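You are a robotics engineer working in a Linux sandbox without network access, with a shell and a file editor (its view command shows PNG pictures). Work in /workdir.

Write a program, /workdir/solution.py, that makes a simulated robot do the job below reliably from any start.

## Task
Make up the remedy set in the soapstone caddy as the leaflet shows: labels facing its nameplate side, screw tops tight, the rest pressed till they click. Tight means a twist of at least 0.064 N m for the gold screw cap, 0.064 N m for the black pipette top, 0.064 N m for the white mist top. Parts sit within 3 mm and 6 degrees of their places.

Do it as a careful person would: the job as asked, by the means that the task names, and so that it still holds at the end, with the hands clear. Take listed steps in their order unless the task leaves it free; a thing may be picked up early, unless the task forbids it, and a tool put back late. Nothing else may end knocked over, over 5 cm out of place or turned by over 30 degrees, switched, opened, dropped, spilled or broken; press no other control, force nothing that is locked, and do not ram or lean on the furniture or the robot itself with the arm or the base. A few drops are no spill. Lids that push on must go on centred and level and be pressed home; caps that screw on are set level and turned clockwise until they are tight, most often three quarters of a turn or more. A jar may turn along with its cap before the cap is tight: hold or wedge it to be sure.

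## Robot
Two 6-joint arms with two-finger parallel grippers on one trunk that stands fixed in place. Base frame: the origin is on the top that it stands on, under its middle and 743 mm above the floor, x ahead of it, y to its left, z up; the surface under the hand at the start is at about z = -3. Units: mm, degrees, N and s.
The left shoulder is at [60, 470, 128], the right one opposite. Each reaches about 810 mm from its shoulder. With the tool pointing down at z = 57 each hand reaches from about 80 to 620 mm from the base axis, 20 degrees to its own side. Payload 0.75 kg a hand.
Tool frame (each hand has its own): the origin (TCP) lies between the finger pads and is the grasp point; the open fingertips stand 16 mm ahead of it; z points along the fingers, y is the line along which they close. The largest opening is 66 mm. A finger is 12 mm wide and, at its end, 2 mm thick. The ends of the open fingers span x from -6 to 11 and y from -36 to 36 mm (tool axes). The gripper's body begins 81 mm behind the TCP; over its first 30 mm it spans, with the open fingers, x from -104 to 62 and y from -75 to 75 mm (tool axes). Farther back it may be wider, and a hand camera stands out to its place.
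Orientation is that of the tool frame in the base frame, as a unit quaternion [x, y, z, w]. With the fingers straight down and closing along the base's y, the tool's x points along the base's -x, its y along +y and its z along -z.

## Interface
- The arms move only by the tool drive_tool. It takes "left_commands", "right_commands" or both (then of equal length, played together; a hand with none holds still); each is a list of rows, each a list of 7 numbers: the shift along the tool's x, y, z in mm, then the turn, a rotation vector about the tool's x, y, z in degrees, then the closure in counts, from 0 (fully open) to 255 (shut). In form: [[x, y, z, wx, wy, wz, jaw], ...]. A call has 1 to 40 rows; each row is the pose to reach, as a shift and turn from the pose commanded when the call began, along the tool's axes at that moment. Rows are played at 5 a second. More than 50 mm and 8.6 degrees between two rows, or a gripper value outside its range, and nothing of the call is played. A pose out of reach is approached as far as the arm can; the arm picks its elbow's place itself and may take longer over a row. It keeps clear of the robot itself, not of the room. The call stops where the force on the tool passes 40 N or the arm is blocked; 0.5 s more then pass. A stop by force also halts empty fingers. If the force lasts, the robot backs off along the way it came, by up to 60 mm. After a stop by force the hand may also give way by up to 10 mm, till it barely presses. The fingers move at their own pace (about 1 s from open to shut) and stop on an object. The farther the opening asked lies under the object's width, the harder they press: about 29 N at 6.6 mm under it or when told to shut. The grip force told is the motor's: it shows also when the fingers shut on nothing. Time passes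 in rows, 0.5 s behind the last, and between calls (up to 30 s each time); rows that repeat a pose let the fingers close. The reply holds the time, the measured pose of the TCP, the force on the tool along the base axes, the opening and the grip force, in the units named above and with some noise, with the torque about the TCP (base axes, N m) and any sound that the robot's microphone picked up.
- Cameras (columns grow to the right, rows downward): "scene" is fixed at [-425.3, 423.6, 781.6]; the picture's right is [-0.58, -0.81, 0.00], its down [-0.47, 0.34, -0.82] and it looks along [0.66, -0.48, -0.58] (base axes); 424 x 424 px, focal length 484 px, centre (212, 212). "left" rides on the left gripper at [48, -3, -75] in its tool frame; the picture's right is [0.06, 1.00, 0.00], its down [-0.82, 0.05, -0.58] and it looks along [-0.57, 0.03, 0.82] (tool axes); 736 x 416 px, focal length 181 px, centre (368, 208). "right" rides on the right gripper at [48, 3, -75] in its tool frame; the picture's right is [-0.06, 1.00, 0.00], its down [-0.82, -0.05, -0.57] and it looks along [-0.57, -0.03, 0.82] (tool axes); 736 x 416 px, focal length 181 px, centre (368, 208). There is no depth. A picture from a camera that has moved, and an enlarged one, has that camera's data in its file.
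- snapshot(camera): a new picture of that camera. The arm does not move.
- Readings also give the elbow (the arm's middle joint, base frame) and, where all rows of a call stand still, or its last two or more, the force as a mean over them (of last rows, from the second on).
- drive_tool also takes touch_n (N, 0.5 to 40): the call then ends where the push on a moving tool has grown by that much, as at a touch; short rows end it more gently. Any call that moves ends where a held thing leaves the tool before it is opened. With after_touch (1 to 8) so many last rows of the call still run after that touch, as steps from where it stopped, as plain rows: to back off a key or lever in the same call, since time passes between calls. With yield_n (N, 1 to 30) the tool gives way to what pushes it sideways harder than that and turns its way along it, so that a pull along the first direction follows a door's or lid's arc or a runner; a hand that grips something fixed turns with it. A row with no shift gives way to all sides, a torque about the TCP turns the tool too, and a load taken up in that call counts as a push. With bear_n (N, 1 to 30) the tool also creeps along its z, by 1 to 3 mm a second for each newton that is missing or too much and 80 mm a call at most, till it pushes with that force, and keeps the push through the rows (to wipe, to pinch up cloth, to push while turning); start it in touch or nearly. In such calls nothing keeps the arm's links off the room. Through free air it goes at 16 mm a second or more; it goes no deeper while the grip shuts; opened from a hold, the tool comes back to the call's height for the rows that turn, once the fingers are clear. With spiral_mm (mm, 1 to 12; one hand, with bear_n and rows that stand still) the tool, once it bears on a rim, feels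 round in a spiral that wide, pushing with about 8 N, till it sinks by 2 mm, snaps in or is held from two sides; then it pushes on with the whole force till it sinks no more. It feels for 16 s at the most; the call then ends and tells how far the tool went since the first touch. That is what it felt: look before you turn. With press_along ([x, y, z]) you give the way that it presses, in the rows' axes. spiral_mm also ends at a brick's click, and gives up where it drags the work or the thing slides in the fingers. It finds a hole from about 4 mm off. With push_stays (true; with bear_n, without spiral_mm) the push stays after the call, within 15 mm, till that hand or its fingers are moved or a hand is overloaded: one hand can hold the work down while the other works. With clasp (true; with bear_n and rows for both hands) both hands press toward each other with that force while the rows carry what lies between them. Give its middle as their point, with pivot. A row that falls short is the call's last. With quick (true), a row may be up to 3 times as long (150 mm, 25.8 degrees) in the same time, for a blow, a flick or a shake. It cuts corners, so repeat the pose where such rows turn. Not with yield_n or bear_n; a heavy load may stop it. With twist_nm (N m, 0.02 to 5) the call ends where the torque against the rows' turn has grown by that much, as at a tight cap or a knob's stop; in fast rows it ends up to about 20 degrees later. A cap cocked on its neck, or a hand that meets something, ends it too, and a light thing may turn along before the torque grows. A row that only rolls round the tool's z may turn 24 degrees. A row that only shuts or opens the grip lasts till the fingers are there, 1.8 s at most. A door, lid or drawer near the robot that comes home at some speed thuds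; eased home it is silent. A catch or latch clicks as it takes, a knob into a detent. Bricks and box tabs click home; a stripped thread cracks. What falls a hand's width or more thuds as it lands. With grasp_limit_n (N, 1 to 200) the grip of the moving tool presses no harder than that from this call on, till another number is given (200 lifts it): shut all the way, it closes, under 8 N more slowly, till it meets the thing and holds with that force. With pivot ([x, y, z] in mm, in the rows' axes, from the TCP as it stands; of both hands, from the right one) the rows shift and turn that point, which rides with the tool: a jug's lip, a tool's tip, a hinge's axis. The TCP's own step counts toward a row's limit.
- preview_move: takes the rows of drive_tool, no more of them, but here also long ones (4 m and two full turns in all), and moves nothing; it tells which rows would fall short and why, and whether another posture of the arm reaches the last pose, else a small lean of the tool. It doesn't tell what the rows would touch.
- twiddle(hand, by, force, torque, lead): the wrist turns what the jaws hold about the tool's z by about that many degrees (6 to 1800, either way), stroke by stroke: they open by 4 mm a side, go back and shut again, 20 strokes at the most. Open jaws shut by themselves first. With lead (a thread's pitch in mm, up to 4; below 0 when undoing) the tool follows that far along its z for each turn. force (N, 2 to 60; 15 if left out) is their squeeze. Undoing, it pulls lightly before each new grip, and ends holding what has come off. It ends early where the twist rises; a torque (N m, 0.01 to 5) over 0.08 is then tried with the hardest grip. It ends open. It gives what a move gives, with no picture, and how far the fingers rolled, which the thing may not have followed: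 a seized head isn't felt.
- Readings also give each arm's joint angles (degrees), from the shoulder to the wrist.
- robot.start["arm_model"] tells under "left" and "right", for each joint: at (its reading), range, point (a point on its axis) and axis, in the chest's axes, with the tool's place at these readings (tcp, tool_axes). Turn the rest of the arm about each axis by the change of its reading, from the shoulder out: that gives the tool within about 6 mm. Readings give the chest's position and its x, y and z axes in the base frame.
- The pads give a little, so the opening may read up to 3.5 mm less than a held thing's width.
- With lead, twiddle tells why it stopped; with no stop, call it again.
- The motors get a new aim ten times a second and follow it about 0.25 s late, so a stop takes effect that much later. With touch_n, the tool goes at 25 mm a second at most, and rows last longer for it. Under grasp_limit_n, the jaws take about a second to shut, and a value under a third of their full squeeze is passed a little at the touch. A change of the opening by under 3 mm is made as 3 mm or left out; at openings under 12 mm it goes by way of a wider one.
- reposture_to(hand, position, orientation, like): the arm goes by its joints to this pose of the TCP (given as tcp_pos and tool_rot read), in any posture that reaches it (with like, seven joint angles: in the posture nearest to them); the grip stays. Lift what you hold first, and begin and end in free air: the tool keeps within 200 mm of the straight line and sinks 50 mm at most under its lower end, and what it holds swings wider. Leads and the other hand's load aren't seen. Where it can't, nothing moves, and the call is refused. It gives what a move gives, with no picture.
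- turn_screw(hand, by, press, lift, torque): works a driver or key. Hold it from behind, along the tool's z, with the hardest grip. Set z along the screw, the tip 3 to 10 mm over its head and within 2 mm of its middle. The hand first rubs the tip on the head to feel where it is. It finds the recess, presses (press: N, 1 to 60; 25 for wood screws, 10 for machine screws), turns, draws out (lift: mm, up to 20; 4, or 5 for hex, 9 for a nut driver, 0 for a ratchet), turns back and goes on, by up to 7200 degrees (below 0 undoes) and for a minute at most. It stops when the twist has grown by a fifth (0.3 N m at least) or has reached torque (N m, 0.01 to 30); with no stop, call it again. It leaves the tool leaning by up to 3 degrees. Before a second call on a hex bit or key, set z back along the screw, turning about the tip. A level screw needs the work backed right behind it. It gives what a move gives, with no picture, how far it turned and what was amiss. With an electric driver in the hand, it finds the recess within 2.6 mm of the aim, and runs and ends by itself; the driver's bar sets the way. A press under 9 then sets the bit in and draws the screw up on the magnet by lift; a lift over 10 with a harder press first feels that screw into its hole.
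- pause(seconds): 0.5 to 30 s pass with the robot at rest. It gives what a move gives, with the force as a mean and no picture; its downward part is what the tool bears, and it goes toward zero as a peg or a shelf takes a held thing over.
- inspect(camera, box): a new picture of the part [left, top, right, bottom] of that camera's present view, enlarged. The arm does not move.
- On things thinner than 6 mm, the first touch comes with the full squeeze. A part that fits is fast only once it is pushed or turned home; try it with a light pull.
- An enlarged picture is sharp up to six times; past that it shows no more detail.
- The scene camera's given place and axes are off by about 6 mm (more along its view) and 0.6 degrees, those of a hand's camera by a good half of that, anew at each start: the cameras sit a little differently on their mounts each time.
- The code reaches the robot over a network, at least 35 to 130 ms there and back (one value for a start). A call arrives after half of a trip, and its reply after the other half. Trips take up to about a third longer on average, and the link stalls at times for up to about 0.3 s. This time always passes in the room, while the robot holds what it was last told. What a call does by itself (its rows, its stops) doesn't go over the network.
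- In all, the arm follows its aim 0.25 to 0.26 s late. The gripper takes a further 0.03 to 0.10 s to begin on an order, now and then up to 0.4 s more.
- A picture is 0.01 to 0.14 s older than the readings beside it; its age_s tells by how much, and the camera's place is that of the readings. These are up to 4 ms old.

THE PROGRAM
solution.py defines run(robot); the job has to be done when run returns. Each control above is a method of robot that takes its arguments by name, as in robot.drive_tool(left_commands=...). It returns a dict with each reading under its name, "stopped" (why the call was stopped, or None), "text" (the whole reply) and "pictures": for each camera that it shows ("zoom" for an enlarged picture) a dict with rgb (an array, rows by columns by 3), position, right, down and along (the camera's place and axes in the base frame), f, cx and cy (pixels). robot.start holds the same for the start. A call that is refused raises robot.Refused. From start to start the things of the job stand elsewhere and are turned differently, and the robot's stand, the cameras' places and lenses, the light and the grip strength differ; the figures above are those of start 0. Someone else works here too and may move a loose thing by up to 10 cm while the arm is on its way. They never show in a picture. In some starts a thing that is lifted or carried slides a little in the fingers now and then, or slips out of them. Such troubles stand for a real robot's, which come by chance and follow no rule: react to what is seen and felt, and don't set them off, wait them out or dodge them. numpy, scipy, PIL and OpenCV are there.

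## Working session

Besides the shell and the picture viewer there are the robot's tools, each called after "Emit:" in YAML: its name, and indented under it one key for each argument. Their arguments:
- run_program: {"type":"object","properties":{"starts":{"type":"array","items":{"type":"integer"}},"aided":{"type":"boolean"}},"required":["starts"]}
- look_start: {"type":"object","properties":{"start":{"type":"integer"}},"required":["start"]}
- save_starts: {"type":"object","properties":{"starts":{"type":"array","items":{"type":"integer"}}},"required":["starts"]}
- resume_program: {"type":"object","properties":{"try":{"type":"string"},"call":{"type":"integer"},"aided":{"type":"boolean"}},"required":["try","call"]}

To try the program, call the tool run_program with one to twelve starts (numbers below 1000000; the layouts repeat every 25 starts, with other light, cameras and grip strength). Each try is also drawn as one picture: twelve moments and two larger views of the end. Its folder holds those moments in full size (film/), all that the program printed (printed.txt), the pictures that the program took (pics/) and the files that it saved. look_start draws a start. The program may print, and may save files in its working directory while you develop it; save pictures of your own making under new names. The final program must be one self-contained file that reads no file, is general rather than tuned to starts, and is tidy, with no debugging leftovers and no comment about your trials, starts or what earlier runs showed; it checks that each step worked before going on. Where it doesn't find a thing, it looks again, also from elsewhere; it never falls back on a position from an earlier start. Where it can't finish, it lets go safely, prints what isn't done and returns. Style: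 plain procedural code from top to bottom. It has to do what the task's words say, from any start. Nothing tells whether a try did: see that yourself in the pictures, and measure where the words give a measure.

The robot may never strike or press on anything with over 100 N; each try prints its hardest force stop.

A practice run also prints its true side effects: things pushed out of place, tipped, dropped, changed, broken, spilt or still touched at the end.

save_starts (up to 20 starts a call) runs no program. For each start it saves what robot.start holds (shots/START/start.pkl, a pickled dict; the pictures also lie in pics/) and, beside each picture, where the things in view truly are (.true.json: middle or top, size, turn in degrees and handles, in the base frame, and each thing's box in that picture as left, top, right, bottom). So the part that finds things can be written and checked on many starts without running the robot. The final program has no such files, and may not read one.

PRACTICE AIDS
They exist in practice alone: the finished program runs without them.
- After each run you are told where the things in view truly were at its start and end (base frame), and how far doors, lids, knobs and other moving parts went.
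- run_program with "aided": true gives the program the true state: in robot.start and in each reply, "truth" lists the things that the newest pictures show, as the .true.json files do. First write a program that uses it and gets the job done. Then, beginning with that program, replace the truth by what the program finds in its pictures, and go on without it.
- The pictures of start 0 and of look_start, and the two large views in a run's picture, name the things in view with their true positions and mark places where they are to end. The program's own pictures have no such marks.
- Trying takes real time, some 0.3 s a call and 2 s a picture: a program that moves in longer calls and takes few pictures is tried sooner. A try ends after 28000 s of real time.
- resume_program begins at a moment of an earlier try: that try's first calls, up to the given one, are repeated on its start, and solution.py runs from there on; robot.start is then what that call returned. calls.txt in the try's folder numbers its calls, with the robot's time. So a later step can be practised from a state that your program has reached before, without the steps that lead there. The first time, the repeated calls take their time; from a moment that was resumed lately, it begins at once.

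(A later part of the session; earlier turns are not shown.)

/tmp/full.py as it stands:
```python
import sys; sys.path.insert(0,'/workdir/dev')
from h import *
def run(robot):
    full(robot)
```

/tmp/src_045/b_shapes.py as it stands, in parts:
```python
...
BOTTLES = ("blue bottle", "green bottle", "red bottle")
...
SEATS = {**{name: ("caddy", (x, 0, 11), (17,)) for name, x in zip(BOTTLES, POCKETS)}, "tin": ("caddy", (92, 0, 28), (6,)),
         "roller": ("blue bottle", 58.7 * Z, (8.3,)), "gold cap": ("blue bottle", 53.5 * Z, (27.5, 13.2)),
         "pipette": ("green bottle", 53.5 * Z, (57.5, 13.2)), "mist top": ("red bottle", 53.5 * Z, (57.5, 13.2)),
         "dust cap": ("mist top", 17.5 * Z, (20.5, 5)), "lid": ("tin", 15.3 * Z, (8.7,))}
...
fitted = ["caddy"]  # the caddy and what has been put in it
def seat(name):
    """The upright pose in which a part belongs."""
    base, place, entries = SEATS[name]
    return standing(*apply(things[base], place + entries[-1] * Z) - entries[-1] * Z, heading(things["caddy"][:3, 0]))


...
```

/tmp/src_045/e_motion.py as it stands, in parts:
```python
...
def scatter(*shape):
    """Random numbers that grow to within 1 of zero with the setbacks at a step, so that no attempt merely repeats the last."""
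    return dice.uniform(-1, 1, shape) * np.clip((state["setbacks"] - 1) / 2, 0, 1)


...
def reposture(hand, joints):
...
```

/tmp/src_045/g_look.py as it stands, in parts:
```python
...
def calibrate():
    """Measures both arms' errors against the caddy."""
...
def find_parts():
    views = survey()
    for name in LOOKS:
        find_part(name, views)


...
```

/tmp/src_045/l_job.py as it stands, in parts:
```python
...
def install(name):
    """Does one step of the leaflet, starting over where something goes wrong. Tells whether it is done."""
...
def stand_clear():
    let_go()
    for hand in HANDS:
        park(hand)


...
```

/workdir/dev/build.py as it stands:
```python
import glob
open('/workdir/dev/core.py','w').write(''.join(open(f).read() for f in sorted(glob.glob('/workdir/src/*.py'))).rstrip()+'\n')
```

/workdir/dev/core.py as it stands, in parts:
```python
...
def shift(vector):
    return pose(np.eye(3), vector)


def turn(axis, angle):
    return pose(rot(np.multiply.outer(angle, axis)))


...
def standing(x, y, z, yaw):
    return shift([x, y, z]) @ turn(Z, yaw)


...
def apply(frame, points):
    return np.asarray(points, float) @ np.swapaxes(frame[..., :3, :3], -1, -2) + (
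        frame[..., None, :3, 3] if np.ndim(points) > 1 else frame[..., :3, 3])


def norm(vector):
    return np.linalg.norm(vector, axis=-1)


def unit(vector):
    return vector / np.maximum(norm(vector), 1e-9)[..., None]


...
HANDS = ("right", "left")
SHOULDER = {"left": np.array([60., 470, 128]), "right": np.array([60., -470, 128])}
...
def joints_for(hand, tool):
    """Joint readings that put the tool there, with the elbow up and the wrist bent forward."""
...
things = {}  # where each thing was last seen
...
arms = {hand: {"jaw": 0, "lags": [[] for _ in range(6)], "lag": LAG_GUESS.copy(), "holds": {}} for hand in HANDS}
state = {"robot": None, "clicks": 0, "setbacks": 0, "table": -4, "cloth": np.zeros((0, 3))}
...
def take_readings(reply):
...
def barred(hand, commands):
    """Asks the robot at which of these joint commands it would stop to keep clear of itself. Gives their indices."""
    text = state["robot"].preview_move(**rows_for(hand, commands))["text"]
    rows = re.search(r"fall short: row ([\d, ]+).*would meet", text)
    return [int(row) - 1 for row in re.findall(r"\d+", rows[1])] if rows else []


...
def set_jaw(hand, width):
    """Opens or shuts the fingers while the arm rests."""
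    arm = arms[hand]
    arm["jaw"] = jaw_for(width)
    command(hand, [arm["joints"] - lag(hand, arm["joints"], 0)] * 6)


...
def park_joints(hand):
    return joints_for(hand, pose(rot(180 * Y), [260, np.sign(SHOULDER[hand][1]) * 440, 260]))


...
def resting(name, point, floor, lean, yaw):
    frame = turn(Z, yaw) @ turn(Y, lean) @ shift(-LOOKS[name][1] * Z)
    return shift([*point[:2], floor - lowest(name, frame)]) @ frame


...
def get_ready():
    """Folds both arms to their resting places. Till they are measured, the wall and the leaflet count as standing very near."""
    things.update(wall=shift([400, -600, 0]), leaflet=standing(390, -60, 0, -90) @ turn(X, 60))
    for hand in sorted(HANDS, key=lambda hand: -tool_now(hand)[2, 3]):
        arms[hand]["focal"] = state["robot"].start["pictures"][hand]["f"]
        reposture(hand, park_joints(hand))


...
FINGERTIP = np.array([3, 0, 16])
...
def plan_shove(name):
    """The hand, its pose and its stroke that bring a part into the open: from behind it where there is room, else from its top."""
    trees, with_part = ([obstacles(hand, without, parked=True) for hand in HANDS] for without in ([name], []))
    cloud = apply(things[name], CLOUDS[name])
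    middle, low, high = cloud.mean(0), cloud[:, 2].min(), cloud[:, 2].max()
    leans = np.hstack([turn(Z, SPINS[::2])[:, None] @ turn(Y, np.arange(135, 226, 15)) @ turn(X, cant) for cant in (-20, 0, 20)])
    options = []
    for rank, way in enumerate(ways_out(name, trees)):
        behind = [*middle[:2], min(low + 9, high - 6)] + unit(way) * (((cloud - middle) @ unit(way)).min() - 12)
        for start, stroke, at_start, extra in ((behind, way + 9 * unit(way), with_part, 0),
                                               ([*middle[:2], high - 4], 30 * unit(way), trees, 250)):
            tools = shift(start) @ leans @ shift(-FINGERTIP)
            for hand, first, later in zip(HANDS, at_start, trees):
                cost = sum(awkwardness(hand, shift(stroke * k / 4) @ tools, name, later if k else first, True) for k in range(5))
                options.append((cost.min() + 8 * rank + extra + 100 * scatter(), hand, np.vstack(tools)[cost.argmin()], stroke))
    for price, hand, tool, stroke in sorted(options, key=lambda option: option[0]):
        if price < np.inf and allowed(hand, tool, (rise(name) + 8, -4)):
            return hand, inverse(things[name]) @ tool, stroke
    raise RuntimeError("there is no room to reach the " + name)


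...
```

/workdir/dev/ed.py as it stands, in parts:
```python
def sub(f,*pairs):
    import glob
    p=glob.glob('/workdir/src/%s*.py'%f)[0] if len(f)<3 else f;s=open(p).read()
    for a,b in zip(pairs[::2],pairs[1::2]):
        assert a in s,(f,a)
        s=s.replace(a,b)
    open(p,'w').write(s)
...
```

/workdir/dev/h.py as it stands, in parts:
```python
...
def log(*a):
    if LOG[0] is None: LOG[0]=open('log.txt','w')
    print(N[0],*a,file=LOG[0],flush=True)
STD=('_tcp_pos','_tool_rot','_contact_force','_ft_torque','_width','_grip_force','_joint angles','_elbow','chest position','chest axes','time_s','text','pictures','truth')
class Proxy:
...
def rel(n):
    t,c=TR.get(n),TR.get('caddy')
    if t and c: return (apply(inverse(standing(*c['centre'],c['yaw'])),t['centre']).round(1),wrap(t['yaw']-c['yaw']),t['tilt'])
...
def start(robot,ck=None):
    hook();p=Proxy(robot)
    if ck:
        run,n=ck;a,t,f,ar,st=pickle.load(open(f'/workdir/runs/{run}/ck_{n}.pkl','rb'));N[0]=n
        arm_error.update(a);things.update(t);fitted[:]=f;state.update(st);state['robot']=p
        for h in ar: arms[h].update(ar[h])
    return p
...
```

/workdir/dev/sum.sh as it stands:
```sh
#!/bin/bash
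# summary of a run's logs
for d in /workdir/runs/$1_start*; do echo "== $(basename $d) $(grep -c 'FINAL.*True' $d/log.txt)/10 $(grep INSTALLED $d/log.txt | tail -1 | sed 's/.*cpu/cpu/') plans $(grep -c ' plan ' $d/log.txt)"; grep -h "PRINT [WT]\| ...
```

View /workdir/v/r513.png

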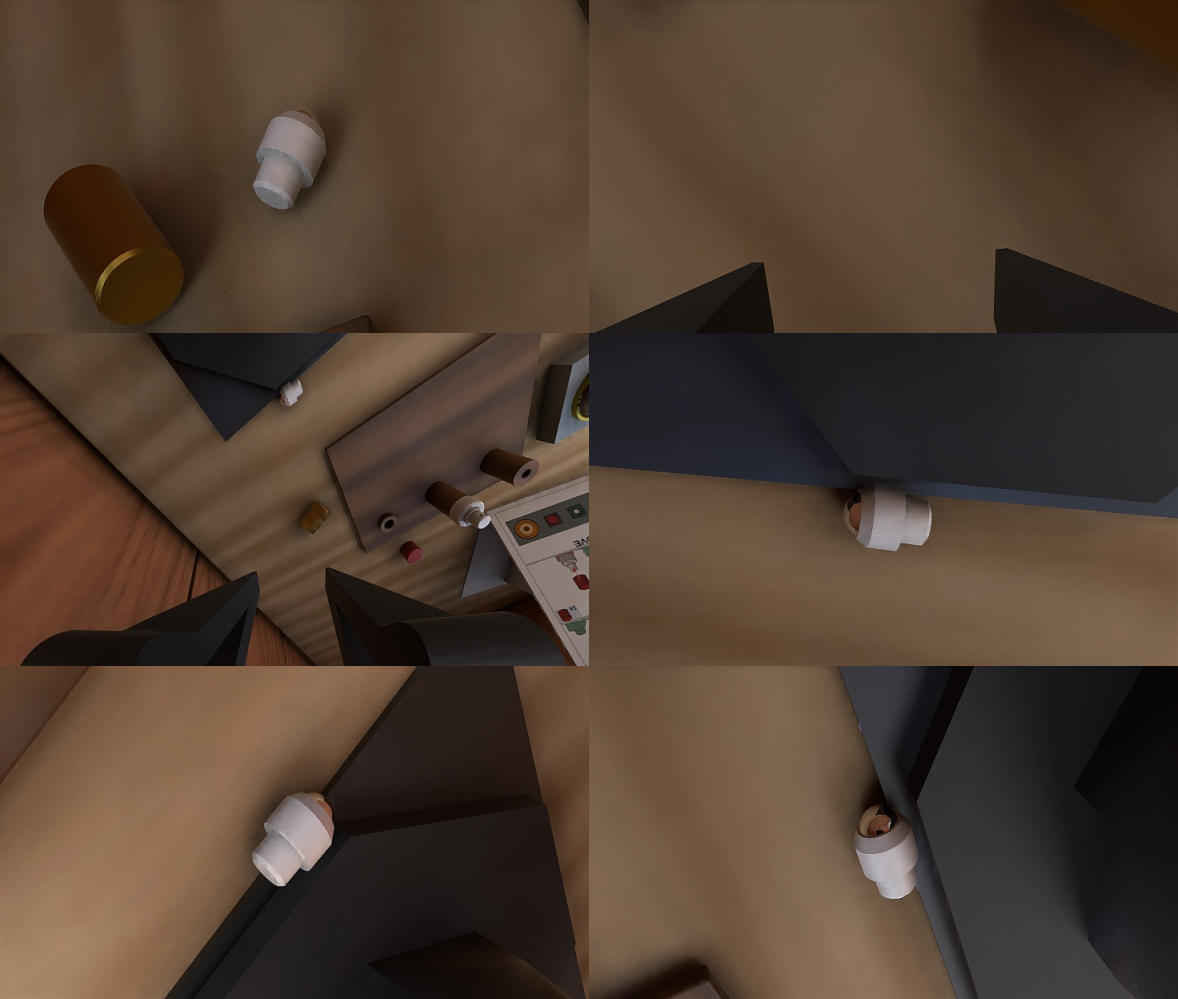

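```bash
cd /workdir; cat > solution.py <<'E'
import sys; sys.path.insert(0,'/workdir/dev')
from core import *
def run(robot):
    state["robot"]=robot; take_readings(robot.start); get_ready()
    hand='right'
    for width in (0,24):
        set_jaw(hand,width)
        for az in (0,-16,-45):
            for lean,spin in ((0,0),(0,180),(20,0),(20,90),(20,180),(40,0),(40,90)):
                out=[]
                for z in (3,12):
                    rs=np.arange(170,95,-2.5)
                    tools=shift([60,-470,0])@turn(Z,az)@shift(np.outer(rs,X)+z*Z)@turn(Y,180+lean)@turn(Z,spin*.94)@shift(-FINGERTIP)
                    goals=joints_for(hand,tools)
                    lead=np.linspace(arms[hand]["command"],goals[0],6)[1:]-[0,15,0,0,0,0]
                    b=barred(hand,np.vstack([lead,goals]))
                    out.append(rs[b[0]-5] if b and b[0]>=5 else b[:1])
                print(width,az,lean,spin,*out,end=' | ')
            print()
E
```

```text
(no output)
```

Emit:
run_program:
  starts: [513]
  aided: true

```text
start 513: the program ran to its end; ended at 20 s after 88 calls; force stops 0; side effects: none; picture: runs/047_start513/film.png
truly, at the start (base frame, mm): soapstone caddy middle [345.0, -132.0, 15.0], turned -92.0 degrees; blue square bottle middle [403.0, 255.0, 40.0], turned -92.0 degrees; green square bottle middle [370.0, 36.0, 13.0], turned -151.0 degrees; red square bottle middle [432.0, 88.0, 40.0], turned 14.0 degrees; open balm tin middle [321.0, 188.0, 18.0], turned -92.0 degrees; roller ball insert middle [239.0, -542.0, 6.0], turned 49.0 degrees; gold screw cap middle [290.0, -539.0, 10.0], turned 109.0 degrees; black pipette top middle [247.0, -144.0, 11.0], turned 56.0 degrees; white mist top middle [360.0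, -391.0, 57.0], turned -93.0 degrees; red dust cap middle [431.0, -442.0, 11.0], turned -48.0 degrees; orange tin lid middle [132.0, -190.0, 4.0], turned -127.0 degrees; yellow t-shirt middle [363.0, 436.0, 33.0], its own corners (two of the hem, then the upper outer ends) [[302.0, 437.0, 0.0], [359.0, 439.0, 0.0], [391.0, 341.0, -1.0], [323.0, 508.0, -1.0]], the middle of its top edge [445.0, 417.0, 0.0], 19% lying open; cap holder middle [318.0, -388.0, 29.0], turned -93.0 degrees; purple cloth middle [582.0, 284.0, 16.0], its own corners [[614.0, 321.0, 1.0], [647.0, 197.0, -1.0], [571.0, 308.0, 38.0], [546.0, 386.0, -1.0]], 27% lying open; bottle board middle [361.0, 187.0, 2.0], turned -92.0 degrees; leaflet middle [589.0, -146.0, 131.0], turned -104.0 degrees
truly, at the end (base frame, mm): soapstone caddy middle [345.0, -132.0, 15.0], turned -92.0 degrees; blue square bottle middle [403.0, 255.0, 40.0], turned -92.0 degrees; green square bottle middle [370.0, 36.0, 13.0], turned -151.0 degrees; red square bottle middle [432.0, 88.0, 40.0], turned 14.0 degrees; open balm tin middle [321.0, 188.0, 18.0], turned -92.0 degrees; roller ball insert middle [239.0, -542.0, 6.0], turned 49.0 degrees; gold screw cap middle [290.0, -539.0, 10.0], turned 109.0 degrees; black pipette top middle [247.0, -144.0, 11.0], turned 56.0 degrees; white mist top middle [360.0, -391.0, 57.0], turned -93.0 degrees; red dust cap middle [431.0, -442.0, 11.0], turned -48.0 degrees; orange tin lid middle [132.0, -190.0, 4.0], turned -127.0 degrees; yellow t-shirt middle [363.0, 436.0, 33.0], its own corners (two of the hem, then the upper outer ends) [[302.0, 437.0, 0.0], [359.0, 439.0, 0.0], [391.0, 341.0, -1.0], [323.0, 508.0, -1.0]], the middle of its top edge [445.0, 417.0, 0.0], 19%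 lying open; cap holder middle [318.0, -388.0, 29.0], turned -93.0 degrees; bottle board middle [361.0, 187.0, 2.0], turned -92.0 degrees; purple cloth middle [582.0, 284.0, 16.0], its own corners [[614.0, 321.0, 1.0], [647.0, 197.0, -1.0], [571.0, 308.0, 38.0], [546.0, 386.0, -1.0]], 27% lying open
0 0 0 0 132.5 132.5 | 0 0 0 180 157.5 142.5 | 0 0 20 0 107.5 110.0 | 0 0 20 90 110.0 110.0 | 0 0 20 180 115.0 115.0 | 0 0 40 0 [] 100.0 | 0 0 40 90 97.5 100.0 | 
0 -16 0 0 137.5 137.5 | 0 -16 0 180 157.5 142.5 | 0 -16 20 0 115.0 115.0 | 0 -16 20 90 115.0 115.0 | 0 -16 20 180 117.5 117.5 | 0 -16 40 0 102.5 107.5 | 0 -16 40 90 102.5 107.5 | 
0 -45 0 0 137.5 137.5 | 0 -45 0 180 157.5 145.0 | 0 -45 20 0 115.0 115.0 | 0 -45 20 90 117.5 117.5 | 0 -45 20 180 122.5 122.5 | 0 -45 40 0 102.5 107.5 | 0 -45 40 90 105.0 107.5 | 
24 0 0 0 132.5 132.5 | 24 0 0 180 157.5 142.5 | 24 0 20 0 107.5 110.0 | 24 0 20 90 122.5 122.5 | 24 0 20 180 117.5 117.5 | 24 0 40 0 97.5 102.5 | 24 0 40 90 110.0 112.5 | 
24 -16 0 0 137.5 137.5 | 24 -16 0 180 157.5 142.5 | 24 -16 20 0 112.5 115.0 | 24 -16 20 90 127.5 127.5 | 24 -16 20 180 115.0 115.0 | 24 -16 40 0 102.5 107.5 | 24 -16 40 90 115.0 117.5 | 
24 -45 0 0 137.5 137.5 | 24 -45 0 180 157.5 147.5 | 24 -45 20 0 112.5 115.0 | 24 -45 20 90 130.0 130.0 | 24 -45 20 180 122.5 122.5 | 24 -45 40 0 102.5 107.5 | 24 -45 40 90 117.5 120.0 |
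```

```bash
cd /workdir; cp /tmp/sol_045.py solution.py; cat dev/ed.py; cat > /tmp/sh1.py <<'E'
import sys,time; sys.path.insert(0,'/workdir/dev')
import core
from core import *
state['table']=-2
things.update(wall=shift([400,-665,0]),leaflet=standing(510,-146,-2,-104)@turn(X,60),caddy=standing(345,-132,-2,-92),holder=standing(318,-388,-2,-93),board=standing(361,187,-2,-92))
things['roller']=resting('roller',[172,-502],-2,90,-93)
things['gold cap']=resting('gold cap',[290,-539],-2,90,19)
for h in HANDS: arms[h].update(joints=park_joints(h),command=park_joints(h),width=66)
n=[0]
def allowed(hand,tool,heights):
    tip=apply(tool,FINGERTIP);r=norm(tip[:2]-SHOULDER[hand][:2]);n[0]+=1
    back=np.degrees(np.arcsin(-tool[:2,2]@unit(tip[:2]-SHOULDER[hand][:2])))
    ok=r>np.interp(back,[0,20,40],[140,118,108])
    if n[0]<25 or ok: print(n[0],hand,tip.round(),'r',r.round(),'back',back.round(),ok)
    return ok and len(sys.argv)>1
core.allowed=allowed
t=time.time()
try: r=plan_shove('roller');print(r[2])
except RuntimeError as e: print(e)
print(time.time()-t,n)
E
python3 /tmp/sh1.py
```

```text
def sub(f,*pairs):
    import glob
    p=glob.glob('/workdir/src/%s*.py'%f)[0] if len(f)<3 else f;s=open(p).read()
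    for a,b in zip(pairs[::2],pairs[1::2]):
        assert a in s,(f,a)
        s=s.replace(a,b)
    open(p,'w').write(s)
def func(name,text):
    import glob,re
    for p in glob.glob('/workdir/src/*.py'):
        s=open(p).read();m=re.search(r'^def %s\(.*?\n\n\n'%name,s,re.S|re.M)
        if m:
            open(p,'w').write(s[:m.start()]+(text.strip('\n')+'\n\n\n' if text else '')+s[m.end():]);return
    raise KeyError(name)
1 right [ 172. -479.    7.] r 112.0 back 15.0 False
2 right [ 165. -479.    7.] r 106.0 back 30.0 False
3 right [ 172. -479.    7.] r 112.0 back 15.0 False
4 right [ 165. -479.    7.] r 106.0 back 30.0 False
5 right [ 178. -479.    7.] r 119.0 back 15.0 False
6 right [ 172. -504.    9.] r 117.0 back 15.0 False
7 right [ 172. -504.    9.] r 117.0 back 15.0 False
8 right [ 172. -504.    9.] r 117.0 back 15.0 False
9 right [ 172. -504.    9.] r 117.0 back 15.0 False
10 right [ 172. -504.    9.] r 117.0 back 15.0 False
11 right [ 172. -504.    9.] r 117.0 back 15.0 False
12 right [ 172. -504.    9.] r 117.0 back 15.0 False
13 right [ 172. -504.    9.] r 117.0 back 15.0 False
14 right [ 172. -504.    9.] r 117.0 back 15.0 False
15 right [ 172. -504.    9.] r 117.0 back 15.0 False
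16 right [ 172. -504.    9.] r 117.0 back 15.0 False
17 right [ 172. -504.    9.] r 117.0 back 15.0 False
18 right [ 172. -504.    9.] r 117.0 back 15.0 False
19 right [ 172. -504.    9.] r 117.0 back 15.0 False
20 right [ 172. -504.    9.] r 117.0 back 15.0 False
21 right [ 172. -504.    9.] r 117.0 back 15.0 False
there is no room to reach the roller
9.676456928253174 [21]
```

```bash
cd /workdir/dev; python3 - <<'E'
from ed import *
sub('i_','''                options.append((cost.min() + 8 * rank + extra + 100 * scatter(), hand, np.vstack(tools)[cost.argmin()], stroke))
    for price, hand, tool, stroke in sorted(options, key=lambda option: option[0]):
''','''                cost += 8 * rank + extra + 100 * scatter()
                options += [(cost[spin, lean], hand, tools[spin, lean], stroke) for lean, spin in enumerate(cost.argmin(0))]
    for price, hand, tool, stroke in sorted(options, key=lambda option: option[0])[:150]:
''')
E
python3 build.py; python3 /tmp/sh1.py 1; cp /tmp/full.py ../solution.py
```

```text
1 right [ 172. -479.    7.] r 112.0 back 15.0 False
2 right [ 165. -479.    7.] r 106.0 back 30.0 False
3 right [ 172. -479.    7.] r 112.0 back 12.0 False
4 right [ 172. -479.    7.] r 112.0 back 24.0 False
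5 right [ 172. -479.    7.] r 112.0 back 15.0 False
6 right [ 172. -479.    7.] r 112.0 back 24.0 False
7 right [ 165. -479.    7.] r 106.0 back 30.0 False
8 right [ 172. -479.    7.] r 112.0 back 30.0 False
9 right [ 178. -479.    7.] r 119.0 back 15.0 False
10 right [ 172. -479.    7.] r 112.0 back 12.0 False
11 right [ 172. -479.    7.] r 112.0 back 24.0 False
12 right [ 178. -479.    7.] r 119.0 back 24.0 True
[-25.62308547 -95.6266568    0.        ]
9.604384422302246 [12]
```

Emit:
run_program:
  starts: [504,512,513]
  aided: true

```text
start 504: the program ran to its end; ended at 1536 s after 1078 calls; force stops 0; side effects: none; picture: runs/048_start504/film.png
truly, at the start (base frame, mm): soapstone caddy middle [366.0, -79.0, 10.0], turned -82.0 degrees; blue square bottle middle [390.0, 295.0, 34.0], turned -79.0 degrees; green square bottle middle [420.0, 358.0, 26.0], turned -74.0 degrees; red square bottle middle [444.0, 72.0, 8.0], turned -77.0 degrees; open balm tin middle [324.0, 211.0, 13.0], turned -79.0 degrees; roller ball insert middle [259.0, -193.0, 1.0], turned 130.0 degrees; gold screw cap middle [153.0, -116.0, 5.0], turned 57.0 degrees; black pipette top middle [460.0, -486.0, 5.0], turned -141.0 degrees; white mist top middle [408.0, -344.0, 52.0], turned -87.0 degrees; red dust cap middle [255.0, -509.0, 6.0], turned 153.0 degrees; orange tin lid middle [250.0, -113.0, -1.0], turned 149.0 degrees; bottle board middle [364.0, 219.0, -3.0], turned -79.0 degrees; cap holder middle [366.0, -347.0, 24.0], turned -87.0 degrees; leaflet middle [614.0, -53.0, 126.0], turned -96.0 degrees; purple cloth middle [568.0, 338.0, 11.0], its own corners [[597.0, 378.0, -5.0], [640.0, 257.0, -6.0], [556.0, 362.0, 33.0], [524.0, 437.0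, -7.0]], 27% lying open; yellow t-shirt middle [338.0, 473.0, 27.0], its own corners (two of the hem, then the upper outer ends) [[277.0, 469.0, -5.0], [334.0, 476.0, -6.0], [374.0, 380.0, -6.0], [293.0, 542.0, -6.0]], the middle of its top edge [421.0, 460.0, -6.0], 19% lying open
truly, at the end (base frame, mm): soapstone caddy middle [366.0, -79.0, 10.0], turned -82.0 degrees; blue square bottle middle [353.0, 16.0, 37.0], turned -84.0 degrees; green square bottle middle [361.0, -44.0, 37.0], turned -84.0 degrees; red square bottle middle [369.0, -103.0, 37.0], turned -83.0 degrees; open balm tin middle [380.0, -171.0, 33.0], turned -69.0 degrees; roller ball insert middle [353.0, 16.0, 74.0], turned 166.0 degrees; gold screw cap middle [353.0, 16.0, 74.0], turned -114.0 degrees; black pipette top middle [361.0, -44.0, 56.0], turned -9.0 degrees; white mist top middle [369.0, -103.0, 54.0], turned -8.0 degrees; red dust cap middle [369.0, -103.0, 87.0], turned -80.0 degrees; orange tin lid middle [380.0, -171.0, 42.0], turned 3.0 degrees; yellow t-shirt middle [338.0, 473.0, 27.0], its own corners (two of the hem, then the upper outer ends) [[277.0, 469.0, -5.0], [334.0, 476.0, -6.0], [374.0, 380.0, -6.0], [293.0, 542.0, -6.0]], the middle of its top edge [421.0, 460.0, -6.0], 19% lying open; cap holder middle [366.0, -347.0, 24.0], turned -87.0 degrees; bottle board middle [364.0, 219.0, -3.0], turned -79.0 degrees; purple cloth middle [568.0, 338.0, 11.0], its own corners [[597.0, 378.0, -5.0], [640.0, 257.0, -6.0], [556.0, 362.0, 33.0], [524.0, 437.0, -7.0]], 27% lying open

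start 512: the program ran to its end; ended at 1599 s after 1178 calls; force stops 0; side effects: none; picture: runs/048_start512/film.png
truly, at the start (base frame, mm): soapstone caddy middle [286.0, -95.0, 12.0], turned -106.0 degrees; blue square bottle middle [351.0, 263.0, 37.0], turned -91.0 degrees; green square bottle middle [424.0, 157.0, 29.0], turned 134.0 degrees; red square bottle middle [398.0, 53.0, 29.0], turned 163.0 degrees; open balm tin middle [269.0, 195.0, 15.0], turned -91.0 degrees; roller ball insert middle [190.0, -360.0, 3.0], turned 39.0 degrees; gold screw cap middle [292.0, -431.0, 15.0], turned 138.0 degrees; black pipette top middle [420.0, -442.0, 8.0], turned 142.0 degrees; white mist top middle [341.0, -357.0, 54.0], turned -91.0 degrees; red dust cap middle [328.0, -559.0, 8.0], turned -65.0 degrees; orange tin lid middle [401.0, -504.0, 1.0], turned -174.0 degrees; cap holder middle [299.0, -356.0, 26.0], turned -91.0 degrees; bottle board middle [309.0, 194.0, -1.0], turned -91.0 degrees; leaflet middle [563.0, -112.0, 128.0], turned -96.0 degrees
truly, at the end (base frame, mm): soapstone caddy middle [287.0, -95.0, 12.0], turned -106.0 degrees; blue square bottle middle [314.0, -3.0, 40.0], turned -109.0 degrees; green square bottle middle [297.0, -60.0, 40.0], turned -109.0 degrees; red square bottle middle [280.0, -118.0, 40.0], turned -106.0 degrees; open balm tin middle [261.0, -183.0, 35.0], turned 90.0 degrees; roller ball insert middle [314.0, -3.0, 76.0], turned 160.0 degrees; gold screw cap middle [314.0, -3.0, 76.0], turned -6.0 degrees; black pipette top middle [297.0, -60.0, 58.0], turned -33.0 degrees; white mist top middle [280.0, -118.0, 56.0], turned -12.0 degrees; red dust cap middle [280.0, -118.0,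 89.0], turned -136.0 degrees; orange tin lid middle [261.0, -183.0, 44.0], turned -17.0 degrees; yellow t-shirt middle [314.0, 459.0, 30.0], its own corners (two of the hem, then the upper outer ends) [[253.0, 458.0, -3.0], [310.0, 462.0, -4.0], [345.0, 365.0, -4.0], [272.0, 531.0, -4.0]], the middle of its top edge [397.0, 443.0, -3.0], 19% lying open; cap holder middle [299.0, -357.0, 26.0], turned -91.0 degrees; bottle board middle [309.0, 194.0, -1.0], turned -91.0 degrees; purple cloth middle [538.0, 315.0, 13.0], its own corners [[568.0, 354.0, -3.0], [606.0, 230.0, -4.0], [527.0, 339.0, 35.0], [498.0, 415.0, -4.0]], 27% lying open

start 513: the program ran to its end; ended at 1796 s after 1236 calls; force stops 0; side effects: none; picture: runs/048_start513/film.png
truly, at the start (base frame, mm): soapstone caddy middle [345.0, -132.0, 15.0], turned -92.0 degrees; blue square bottle middle [403.0, 255.0, 40.0], turned -92.0 degrees; green square bottle middle [370.0, 36.0, 13.0], turned -151.0 degrees; red square bottle middle [432.0, 88.0, 40.0], turned 14.0 degrees; open balm tin middle [321.0, 188.0, 18.0], turned -92.0 degrees; roller ball insert middle [239.0, -542.0, 6.0], turned 49.0 degrees; gold screw cap middle [290.0, -539.0, 10.0], turned 109.0 degrees; black pipette top middle [247.0, -144.0, 11.0], turned 56.0 degrees; white mist top middle [360.0, -391.0, 57.0], turned -93.0 degrees; red dust cap middle [431.0, -442.0, 11.0], turned -48.0 degrees; orange tin lid middle [132.0, -190.0, 4.0], turned -127.0 degrees; yellow t-shirt middle [363.0, 436.0, 33.0], its own corners (two of the hem, then the upper outer ends) [[302.0, 437.0, 0.0], [359.0, 439.0, 0.0], [391.0, 341.0, -1.0], [323.0, 508.0, -1.0]], the middle of its top edge [445.0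, 417.0, 0.0], 19% lying open; cap holder middle [318.0, -388.0, 29.0], turned -93.0 degrees; purple cloth middle [582.0, 284.0, 16.0], its own corners [[614.0, 321.0, 1.0], [647.0, 197.0, -1.0], [571.0, 308.0, 38.0], [546.0, 386.0, -1.0]], 27% lying open; bottle board middle [361.0, 187.0, 2.0], turned -92.0 degrees; leaflet middle [589.0, -146.0, 131.0], turned -104.0 degrees
truly, at the end (base frame, mm): soapstone caddy middle [345.0, -132.0, 15.0], turned -92.0 degrees; blue square bottle middle [349.0, -36.0, 43.0], turned -94.0 degrees; green square bottle middle [347.0, -96.0, 43.0], turned -94.0 degrees; red square bottle middle [345.0, -156.0, 43.0], turned -92.0 degrees; open balm tin middle [341.0, -225.0, 38.0], turned -136.0 degrees; gold screw cap middle [349.0, -36.0, 79.0], turned -5.0 degrees; black pipette top middle [347.0, -96.0, 61.0], turned -4.0 degrees; white mist top middle [345.0, -156.0, 59.0], turned -47.0 degrees; red dust cap middle [345.0, -156.0, 93.0], turned -113.0 degrees; orange tin lid middle [341.0, -225.0, 47.0], turned 147.0 degrees; yellow t-shirt middle [363.0, 436.0, 33.0], its own corners (two of the hem, then the upper outer ends) [[302.0, 437.0, 0.0], [359.0, 439.0, 0.0], [391.0, 341.0, -1.0], [323.0, 508.0, -1.0]], the middle of its top edge [445.0, 417.0, 0.0], 19% lying open; cap holder middle [317.0, -388.0, 29.0], turned -93.0 degrees; bottle board middle [361.0, 187.0, 2.0], turned -92.0 degrees; purple cloth middle [582.0, 284.0, 16.0], its own corners [[614.0, 321.0, 1.0], [647.0, 197.0, -1.0], [571.0, 308.0, 38.0], [546.0, 386.0, -1.0]], 27% lying open
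```

```bash
cd /workdir; cp /tmp/sol_045.py solution.py; dev/sum.sh 048; for s in 504 512; do echo; awk '/CHECKPOINT red/,/INSTALLED red/' runs/048_start$s/log.txt | cut -c1-130 | grep -v "fit height\|pv" | head -24; done; echo; awk '/CHECKPOINT roller/,/INSTALLED roller/' runs/048_start513/log.txt | grep -v "pv\|not allowed\|fit h\|bear" | cut -c1-140 | head -24; grep -h SCREW runs/048*/log.txt | grep True | cut -c1-120
```

```text
== 048_start504 10/10 cpu 87 plans 11
1078 PRINT The remedy set is made up.
== 048_start512 10/10 cpu 80 plans 12
1178 PRINT The remedy set is made up.
== 048_start513 10/10 cpu 93 plans 14
1236 PRINT The remedy set is made up.

220 CHECKPOINT red bottle
230   refine ['red bottle'] 0.65 [442.9  69.4   8.4] t90.0 true ([444.0, 72.0, 8.0], -77.0, 90)
231 plan red bottle right direct [ 367. -105.    3.] leans 40.0 50.0
236   fit approach 0.56 [-0.8 -0.5  0.3 -0.1  0.1 -0.3]
241   settle [ 0.03  0.59 -0.73] [ 0.7 -0.2  0. ]
242   jaw 0 29.2 33.2 [444.9  55.1  10.7] t139.5
246   fit sight_caddy 0.48 [-0.1 -1.8  0.2 -0.   0.1  0.1]
249   hold red bottle 0.67 [-2.  -0.2  2.1  0.2  1.7 -0.2]
251   settle [-0.07 -0.15 -0.71] [-0.2 -0.2  0.1]
252   lower [ 0.5  0.4  1.3  0.1 -0.3  0. ] [3.1, 2.7, 3.9]
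253   lower [ 0.2  0.6  2.5  0.3 -0.2  0.1] [3.6, 4.0, 5.0]
254   jaw 44 44.4 0.1 [ 368.5 -113.4   50.1] t128.6
263 SEAT red bottle 0.1 [ 0.5 -0.3  0.1 -0.1 -0.5  0.4] true (array([25.3,  0.5, 27. ]), 0.0, 0)
263 INSTALLED red bottle True cpu 55

215 CHECKPOINT red bottle
225   refine ['red bottle'] 0.69 [401.6  50.8  28.8] t0.2 true ([398.0, 53.0, 29.0], 163.0, 0)
226 plan red bottle right direct [ 283. -118.    5.] leans 20.0 20.0
231   fit approach 0.69 [-0.   1.2  0.3 -0.1 -0.1 -0.1]
247   settle [ 0.69 -0.2   1.95] [ 0.2 -0.2  0. ]
248   jaw 0 29.1 32.5 [402.3  51.9  45.9] t159.7
252   fit sight_caddy 0.62 [-0.1 -1.   1.1  0.  -0.1 -0. ]
255   hold red bottle 0.60 [ 0.1  0.  -0.7 -0.1 -0.1  0.1]
261   settle [-0.16 -0.2  -0.48] [ 0.  -0.   0.3]
262   lower [-0.5  0.4 -0.2  0.1 -0.1  0.3] [1.4, 2.6, 5.4]
263   lower [-0.5 -0.   1.7  0.3 -0.1  0. ] [2.4, 3.2, 8.4]
264   jaw 44 44.0 0.0 [ 281.9 -120.    54.2] t160.0
273 SEAT red bottle -0.2 [ 0.4  0.1 -0.2  0.2  0.  -0.1] true (array([23.8,  0.6, 28. ]), 0.0, 0)
273 INSTALLED red bottle True cpu 44

416 CHECKPOINT roller
424   refine ['roller'] 0.60 [ 247.1 -540.9    7. ] t90.0 true ([239.0, -542.0, 6.0], 49.0, 90)
430 plan roller right stage [256.  -0.   7.] leans 0.0 0.0
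433   fit approach 0.62 [ 0.  -0.1 -0.1  0.  -0.   0.2]
436   settle [-0.16 -0.21  0.31] [ 0.  -0.1  0.2]
437   jaw 0 13.6 30.6 [ 244.7 -543.6   19.7] t179.9
442   lower [-0.9  0.8 -0.7 -0.1  0.1  0. ] [-1.0, -0.2, 4.8]
443   lower [ 0.3  0.8  0.5 -0.1 -0.1  0.1] [0.3, 2.4, 5.0]
444   lower [ 0.2  0.3  0.  -0.  -0.2  0.1] [0.7, 2.4, 5.6]
445   lower [ 0.3  0.3  0.   0.  -0.2  0.1] [-0.2, 2.1, 5.2]
446   lower [ 0.2  0.4  0.2  0.  -0.2  0.1] [0.9, 2.8, 5.2]
447   lower [ 0.3  0.2 -0.3 -0.  -0.2  0.1] [0.8, 2.9, 4.7]
448   lower [ 0.3  0.4  0.2  0.  -0.2  0.1] [1.1, 2.8, 5.4]
449   lower [ 0.7  0.9  1.6  0.  -0.2  0.2] [3.0, 6.5, 11.9]
450   jaw 29.2 29.7 0.1 [242.3   1.   19.3] t179.6
461   refine ['roller'] 0.60 [246.7   4.4   6.5] t89.9 true ([242.0, 3.0, 6.0], 90.0, 90)
462 plan roller right direct [354. -35.  69.] leans 45.0 45.0
467   fit approach 0.63 [-1.  -1.   0.1 -0.   0.1 -0.1]
474   settle [ 0.24 -0.49  1.13] [-0.1 -0.  -0.4]
475   jaw 0 13.4 30.9 [237.7   3.6  18.6] t135.2
479   fit sight_caddy 0.68 [-0.6 -0.3 -0.6 -0.1  0.   0. ]
482   hold roller 0.69 [ 2.4 -0.   0.5  0.2  1.   0.2]
487   settle [-0.18  0.24  0.31] [-0.   0.4 -0.8]
488   lower [ 1.3  3.1  5.5  0.3 -1.   0.3] [0.7, 8.8, 11.6]
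578 SCREW gold cap True 91 3 9 8 8 7 5 5 9 16 15 13 34 med 0.05
754 SCREW pipette True 91 -1 2 2 1 5 4 9 10 11 11 18 28 med 0.05
937 SCREW mist top True 92 0 6 6 4 6 7 6 14 12 21 16 38 med 0.05
637 SCREW gold cap True 93 6 4 5 4 4 9 10 14 17 16 11 28 med 0.04
855 SCREW pipette True 92 5 8 5 6 5 5 9 10 10 21 21 40 med 0.05
1029 SCREW mist top True 91 2 1 4 2 8 1 3 7 9 12 14 24 med 0.04
695 SCREW gold cap True 93 5 2 5 3 8 11 12 15 20 19 19 32 med 0.05
900 SCREW pipette True 91 4 6 5 7 4 5 7 13 13 14 21 42 med 0.05
1078 SCREW mist top True 94 5 5 6 6 13 4 10 12 14 11 13 38 med 0.06
```

```bash
cd /workdir; awk '$4!="preview_move"{n++; if(n>=449&&n<=456) print n,$0}' runs/046_start513/calls.txt; cat > solution.py <<'E'
import sys; sys.path.insert(0,'/workdir/dev')
from h import *
def run(robot):
    p=start(robot);state['robot']=p;take_readings(robot.start)
    try:
        things.update(wall=shift([400, -600, 0]), leaflet=standing(390, -60, 0, -90) @ turn(X, 60))
        for hand in HANDS:
            arms[hand]["focal"] = robot.snapshot(camera=hand)["pictures"][hand]["f"]
            core.reposture(hand, park_joints(hand))
        core.calibrate();core.find_parts()
        for n in (*BOTTLES,'tin'): things[n]=seat(n);fitted.append(n)
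        for n in ('roller','gold cap'):
            if core.install(n): fitted.append(n)
            else: break
        core.stand_clear()
    except Exception: log('CRASH',traceback.format_exc())
    for n in SEATS: log('FINAL',n,n in fitted,rel(n))
E
```

```text
449 1714 1340.0 s drive_tool
450 1715 1340.1 s inspect
451 1718 1346.2 s drive_tool
452 1719 1346.3 s inspect
453 1724 1352.0 s drive_tool
454 1725 1352.2 s inspect
455 1789 1374.6 s drive_tool
456 1792 1378.3 s drive_tool
```

Emit:
resume_program:
  try: "046_start513"
  call: 450
  aided: true

```text
start 513: the program ran to its end; ended at 1796 s after 1224 calls; force stops 0; side effects: none; picture: runs/049_start513/film.png
truly, at the start (base frame, mm): soapstone caddy middle [345.0, -132.0, 15.0], turned -92.0 degrees; blue square bottle middle [403.0, 255.0, 40.0], turned -92.0 degrees; green square bottle middle [370.0, 36.0, 13.0], turned -151.0 degrees; red square bottle middle [432.0, 88.0, 40.0], turned 14.0 degrees; open balm tin middle [321.0, 188.0, 18.0], turned -92.0 degrees; roller ball insert middle [239.0, -542.0, 6.0], turned 49.0 degrees; gold screw cap middle [290.0, -539.0, 10.0], turned 109.0 degrees; black pipette top middle [247.0, -144.0, 11.0], turned 56.0 degrees; white mist top middle [360.0, -391.0, 57.0], turned -93.0 degrees; red dust cap middle [431.0, -442.0, 11.0], turned -48.0 degrees; orange tin lid middle [132.0, -190.0, 4.0], turned -127.0 degrees; yellow t-shirt middle [363.0, 436.0, 33.0], its own corners (two of the hem, then the upper outer ends) [[302.0, 437.0, 0.0], [359.0, 439.0, 0.0], [391.0, 341.0, -1.0], [323.0, 508.0, -1.0]], the middle of its top edge [445.0, 417.0, 0.0], 19% lying open; cap holder middle [318.0, -388.0, 29.0], turned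 -93.0 degrees; purple cloth middle [582.0, 284.0, 16.0], its own corners [[614.0, 321.0, 1.0], [647.0, 197.0, -1.0], [571.0, 308.0, 38.0], [546.0, 386.0, -1.0]], 27% lying open; bottle board middle [361.0, 187.0, 2.0], turned -92.0 degrees; leaflet middle [589.0, -146.0, 131.0], turned -104.0 degrees
truly, at the end (base frame, mm): soapstone caddy middle [345.0, -132.0, 15.0], turned -92.0 degrees; blue square bottle middle [350.0, -37.0, 43.0], turned -92.0 degrees; green square bottle middle [347.0, -97.0, 43.0], turned -92.0 degrees; red square bottle middle [344.0, -156.0, 43.0], turned -93.0 degrees; open balm tin middle [341.0, -224.0, 38.0], turned 112.0 degrees; roller ball insert middle [149.0, -597.0, 5.0], turned -14.0 degrees; gold screw cap middle [290.0, -539.0, 10.0], turned 109.0 degrees; black pipette top middle [247.0, -144.0, 11.0], turned 56.0 degrees; white mist top middle [360.0, -391.0, 57.0], turned -93.0 degrees; red dust cap middle [431.0, -442.0, 11.0], turned -48.0 degrees; orange tin lid middle [132.0, -190.0, 4.0], turned -127.0 degrees; yellow t-shirt middle [363.0, 436.0, 33.0], its own corners (two of the hem, then the upper outer ends) [[302.0, 437.0, 0.0], [359.0, 439.0, 0.0], [391.0, 341.0, -1.0], [323.0, 508.0, -1.0]], the middle of its top edge [445.0, 417.0, 0.0], 19% lying open; cap holder middle [318.0, -388.0, 29.0], turned -93.0 degrees; bottle board middle [361.0, 187.0, 2.0], turned -92.0 degrees; purple cloth middle [582.0, 284.0, 16.0], its own corners [[614.0, 321.0, 1.0], [647.0, 197.0, -1.0], [571.0, 308.0, 38.0], [546.0, 386.0, -1.0]], 27% lying open
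```

```bash
cd /workdir; cp solution.py /tmp/res513.py; cp /tmp/sol_045.py solution.py; awk '/CHECKPOINT roller/,/INSTALLED roller/' runs/049_start513/log.txt | grep -v "pv\|not allowed\|fit h\|bear\|fit find" | cut -c1-150 | head -40
```

```text
124 CHECKPOINT roller
132   refine ['roller'] 0.59 [ 180.6 -502.1    4.4] t88.7 true ([172.0, -502.0, 6.0], -3.0, 90)
143 plan roller NONE
164 DRAG roller right [ 194.1 -478.9   20.5] t165.0 [-26. -96.   0.]
167   fit approach 0.65 [-0.7 -0.4  0.  -0.   0.  -0.3]
170   settle [-0.14  0.17 -0.43] [ 0.1 -0.1  0.2]
171   lower [ 0.2 -0.3  0.9 -0.   0.1  0.2] [1.3, -0.7, 7.5]
173   reply drive_tool {'right hand out of reach, approached as far as the arm can': "row 4 (row 4: the arm would meet the robot's body; short by 3.0 
173 PRINT With the roller: row 4 (row 4: the arm would meet the robot's body; short by 3.0 mm and 0.0 degrees)
195   refine ['roller'] 0.59 [ 180.5 -505.     3.7] t88.9 true ([173.0, -505.0, 5.0], -5.0, 90)
204 plan roller NONE
218 DRAG roller right [ 193.9 -481.9   19.8] t165.0 [-26. -96.   0.]
221   fit approach 0.64 [-0.2 -0.8  0.  -0.   0.  -0.3]
224   settle [-0.18 -0.15  0.08] [ 0.1 -0.1 -0.1]
225   lower [-0.3 -0.2  0.4  0.1 -0.2 -0. ] [0.6, -1.5, 6.9]
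227   reply drive_tool {'right hand out of reach, approached as far as the arm can': "row 4 (row 4: the arm would meet the robot's body; short by 3.0 
227 PRINT With the roller: row 4 (row 4: the arm would meet the robot's body; short by 3.0 mm and 0.0 degrees)
249   refine ['roller'] 0.65 [ 179.5 -511.3    5.2] t89.9 true ([171.0, -511.0, 5.0], -8.0, 90)
263 plan roller NONE
278 DRAG roller right [ 192.8 -488.3   21.4] t165.0 [-26. -96.   0.]
281   fit approach 0.62 [-0.6 -0.2 -0.1 -0.1  0.  -0.1]
282   reply drive_tool {'right hand out of reach, approached as far as the arm can': "row 3 (row 3: the arm would meet the robot's body; short by 7.0 
282 PRINT With the roller: row 3 (row 3: the arm would meet the robot's body; short by 7.0 mm and 0.0 degrees)
304   refine ['roller'] 0.58 [ 179.5 -511.5    3.8] t88.9 true ([171.0, -511.0, 5.0], -8.0, 90)
311 plan roller NONE
315 DRAG roller right [ 196.4 -488.5   17.5] t150.0 [-26. -96.   0.]
318   fit approach 0.60 [-0.7 -0.5  0.1 -0.   0.  -0.2]
319   reply drive_tool {'right hand out of reach, approached as far as the arm can': "row 3 (row 3: the arm would meet the robot's body; short by 5.0 
319 PRINT With the roller: row 3 (row 3: the arm would meet the robot's body; short by 5.0 mm and 0.0 degrees)
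341   refine ['roller'] 0.65 [ 179.7 -511.3    5.2] t90.0 true ([171.0, -511.0, 5.0], -8.0, 90)
355 plan roller NONE
365 DRAG roller right [ 193.1 -488.3   21.3] t165.0 [-26. -96.   0.]
368   fit approach 0.63 [-0.8 -0.3 -0.1 -0.1  0.  -0.1]
369   reply drive_tool {'right hand out of reach, approached as far as the arm can': "row 3 (row 3: the arm would meet the robot's body; short by 11.0
369 PRINT With the roller: row 3 (row 3: the arm would meet the robot's body; short by 11.0 mm and 0.0 degrees)
391   refine ['roller'] 0.63 [ 179.1 -511.3    3.7] t88.6 true ([171.0, -511.0, 5.0], -8.0, 90)
398 plan roller NONE
456 DRAG roller right [ 196.  -488.3   17.5] t150.0 [-26. -96.   0.]
459   fit approach 0.62 [-0.4 -0.5  0.1 -0.   0.  -0.3]
460   reply drive_tool {'right hand out of reach, approached as far as the arm can': "row 2 (row 2: the arm would meet the robot's body; short by 5.0 
```

```bash
cd /workdir; awk '/CHECKPOINT roller/,/INSTALLED roller/' runs/049_start513/log.txt | grep "refine\|DRAG\|PRINT\|plan roller r" | cut -c1-130 | sed -n '19,60p' | awk '{k=$0; sub(/^[0-9]+/,"",k); if(c[k]++<1) print}'; grep -h "pv" runs/049_start513/log.txt | sed 's/^[0-9]* *pv [0-9]* //; s/[0-9.]\+/N/g; s/\(N, \)*//g' | cut -c1-150 | sort | uniq -c | sort -rn | head -4
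```

```text
482   refine ['roller'] 0.69 [ 179.6 -511.4    5.2] t88.9 true ([171.0, -511.0, 5.0], -8.0, 90)
513 DRAG roller right [ 192.9 -488.3   21.3] t165.0 [-26. -96.   0.]
517 PRINT With the roller: row 2 (row 2: the arm would meet the robot's body; short by 9.0 mm and 1.0 degrees)
539   refine ['roller'] 0.58 [ 179.3 -511.5    3.7] t88.9 true ([171.0, -511.0, 5.0], -8.0, 90)
554 DRAG roller right [ 196.2 -488.5   17.5] t150.0 [-26. -96.   0.]
558 PRINT With the roller: row 3 (row 3: the arm would meet the robot's body; short by 3.0 mm and 0.0 degrees)
580   refine ['roller'] 0.61 [ 179.5 -511.1    3.8] t89.1 true ([171.0, -511.0, 5.0], -8.0, 90)
622 DRAG roller right [ 192.9 -488.1   19.9] t165.0 [-26. -96.   0.]
630 PRINT With the roller: row 5 (row 5: the arm would meet the robot's body; short by 5.0 mm and 0.0 degrees)
652   refine ['roller'] 0.60 [ 179.5 -511.2    4.2] t88.8 true ([171.0, -511.0, 5.0], -8.0, 90)
678 DRAG roller right [ 192.8 -488.2   20.2] t165.0 [-26. -96.   0.]
682 PRINT With the roller: row 3 (row 3: the arm would meet the robot's body; short by 7.0 mm and 0.0 degrees)
704   refine ['roller'] 0.57 [ 179.4 -511.3    3.8] t89.0 true ([171.0, -511.0, 5.0], -8.0, 90)
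722 DRAG roller right [ 196.3 -488.3   17.6] t150.0 [-26. -96.   0.]
726 PRINT With the roller: row 3 (row 3: the arm would meet the robot's body; short by 10.0 mm and 0.0 degrees)
750   refine ['roller'] 0.64 [ 179.6 -511.4    4.3] t89.0 true ([171.0, -511.0, 5.0], -8.0, 90)
761 DRAG roller right [ 196.5 -488.4   18.1] t150.0 [-26. -96.   0.]
766 PRINT With the roller: row 2 (row 2: the arm would meet the robot's body; short by 8.0 mm and 0.0 degrees)
788   refine ['roller'] 0.61 [ 179.1 -511.6    3.8] t88.7 true ([171.0, -511.0, 5.0], -8.0, 90)
834 DRAG roller right [ 196.  -488.6   17.5] t150.0 [-26. -96.   0.]
838 PRINT With the roller: row 3 (row 3: the arm would meet the robot's body; short by 11.0 mm and 0.0 degrees)
860   refine ['roller'] 0.61 [ 179.5 -511.2    4.1] t88.8 true ([171.0, -511.0, 5.0], -8.0, 90)
895 DRAG roller right [ 192.9 -488.2   20.2] t165.0 [-26. -96.   0.]
899 PRINT With the roller: row 3 (row 3: the arm would meet the robot's body; short by 4.0 mm and 0.0 degrees)
921   refine ['roller'] 0.66 [ 179.5 -511.1    5.3] t90.0 true ([171.0, -511.0, 5.0], -8.0, 90)
993 DRAG roller right [ 192.9 -488.1   21.5] t165.0 [-26. -96.   0.]
1021   refine ['roller'] 0.63 [ 179.5 -511.4    4.2] t88.9 true ([171.0, -511.0, 5.0], -8.0, 90)
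1053 DRAG roller right [ 196.4 -488.4   18. ] t150.0 [-26. -96.   0.]
1057 PRINT With the roller: row 3 (row 3: the arm would meet the robot's body; short by 6.0 mm and 0.0 degrees)
1081   refine ['roller'] 0.64 [ 179.7 -511.4    4.4] t89.2 true ([171.0, -511.0, 5.0], -8.0, 90)
1096 DRAG roller right [ 196.6 -488.4   18.2] t150.0 [-26. -96.   0.]
1122   refine ['roller'] 0.57 [ 179.4 -511.7    3.8] t89.0 true ([171.0, -511.0, 5.0], -8.0, 90)
1203 DRAG roller right [ 196.3 -488.7   17.6] t150.0 [-26. -96.   0.]
1219 PRINT With the roller: there was no room to grip it, so it has been pushed aside
    557 right hand would fall short: row N (row N: the arm would meet the robot's body; short by N mm and N degrees; no clear posture reaches the last pose fr
     40 right hand would fall short: row N (row N: the arm would meet the robot's body; short by N mm and N degrees; another posture of the arm reaches the la
```

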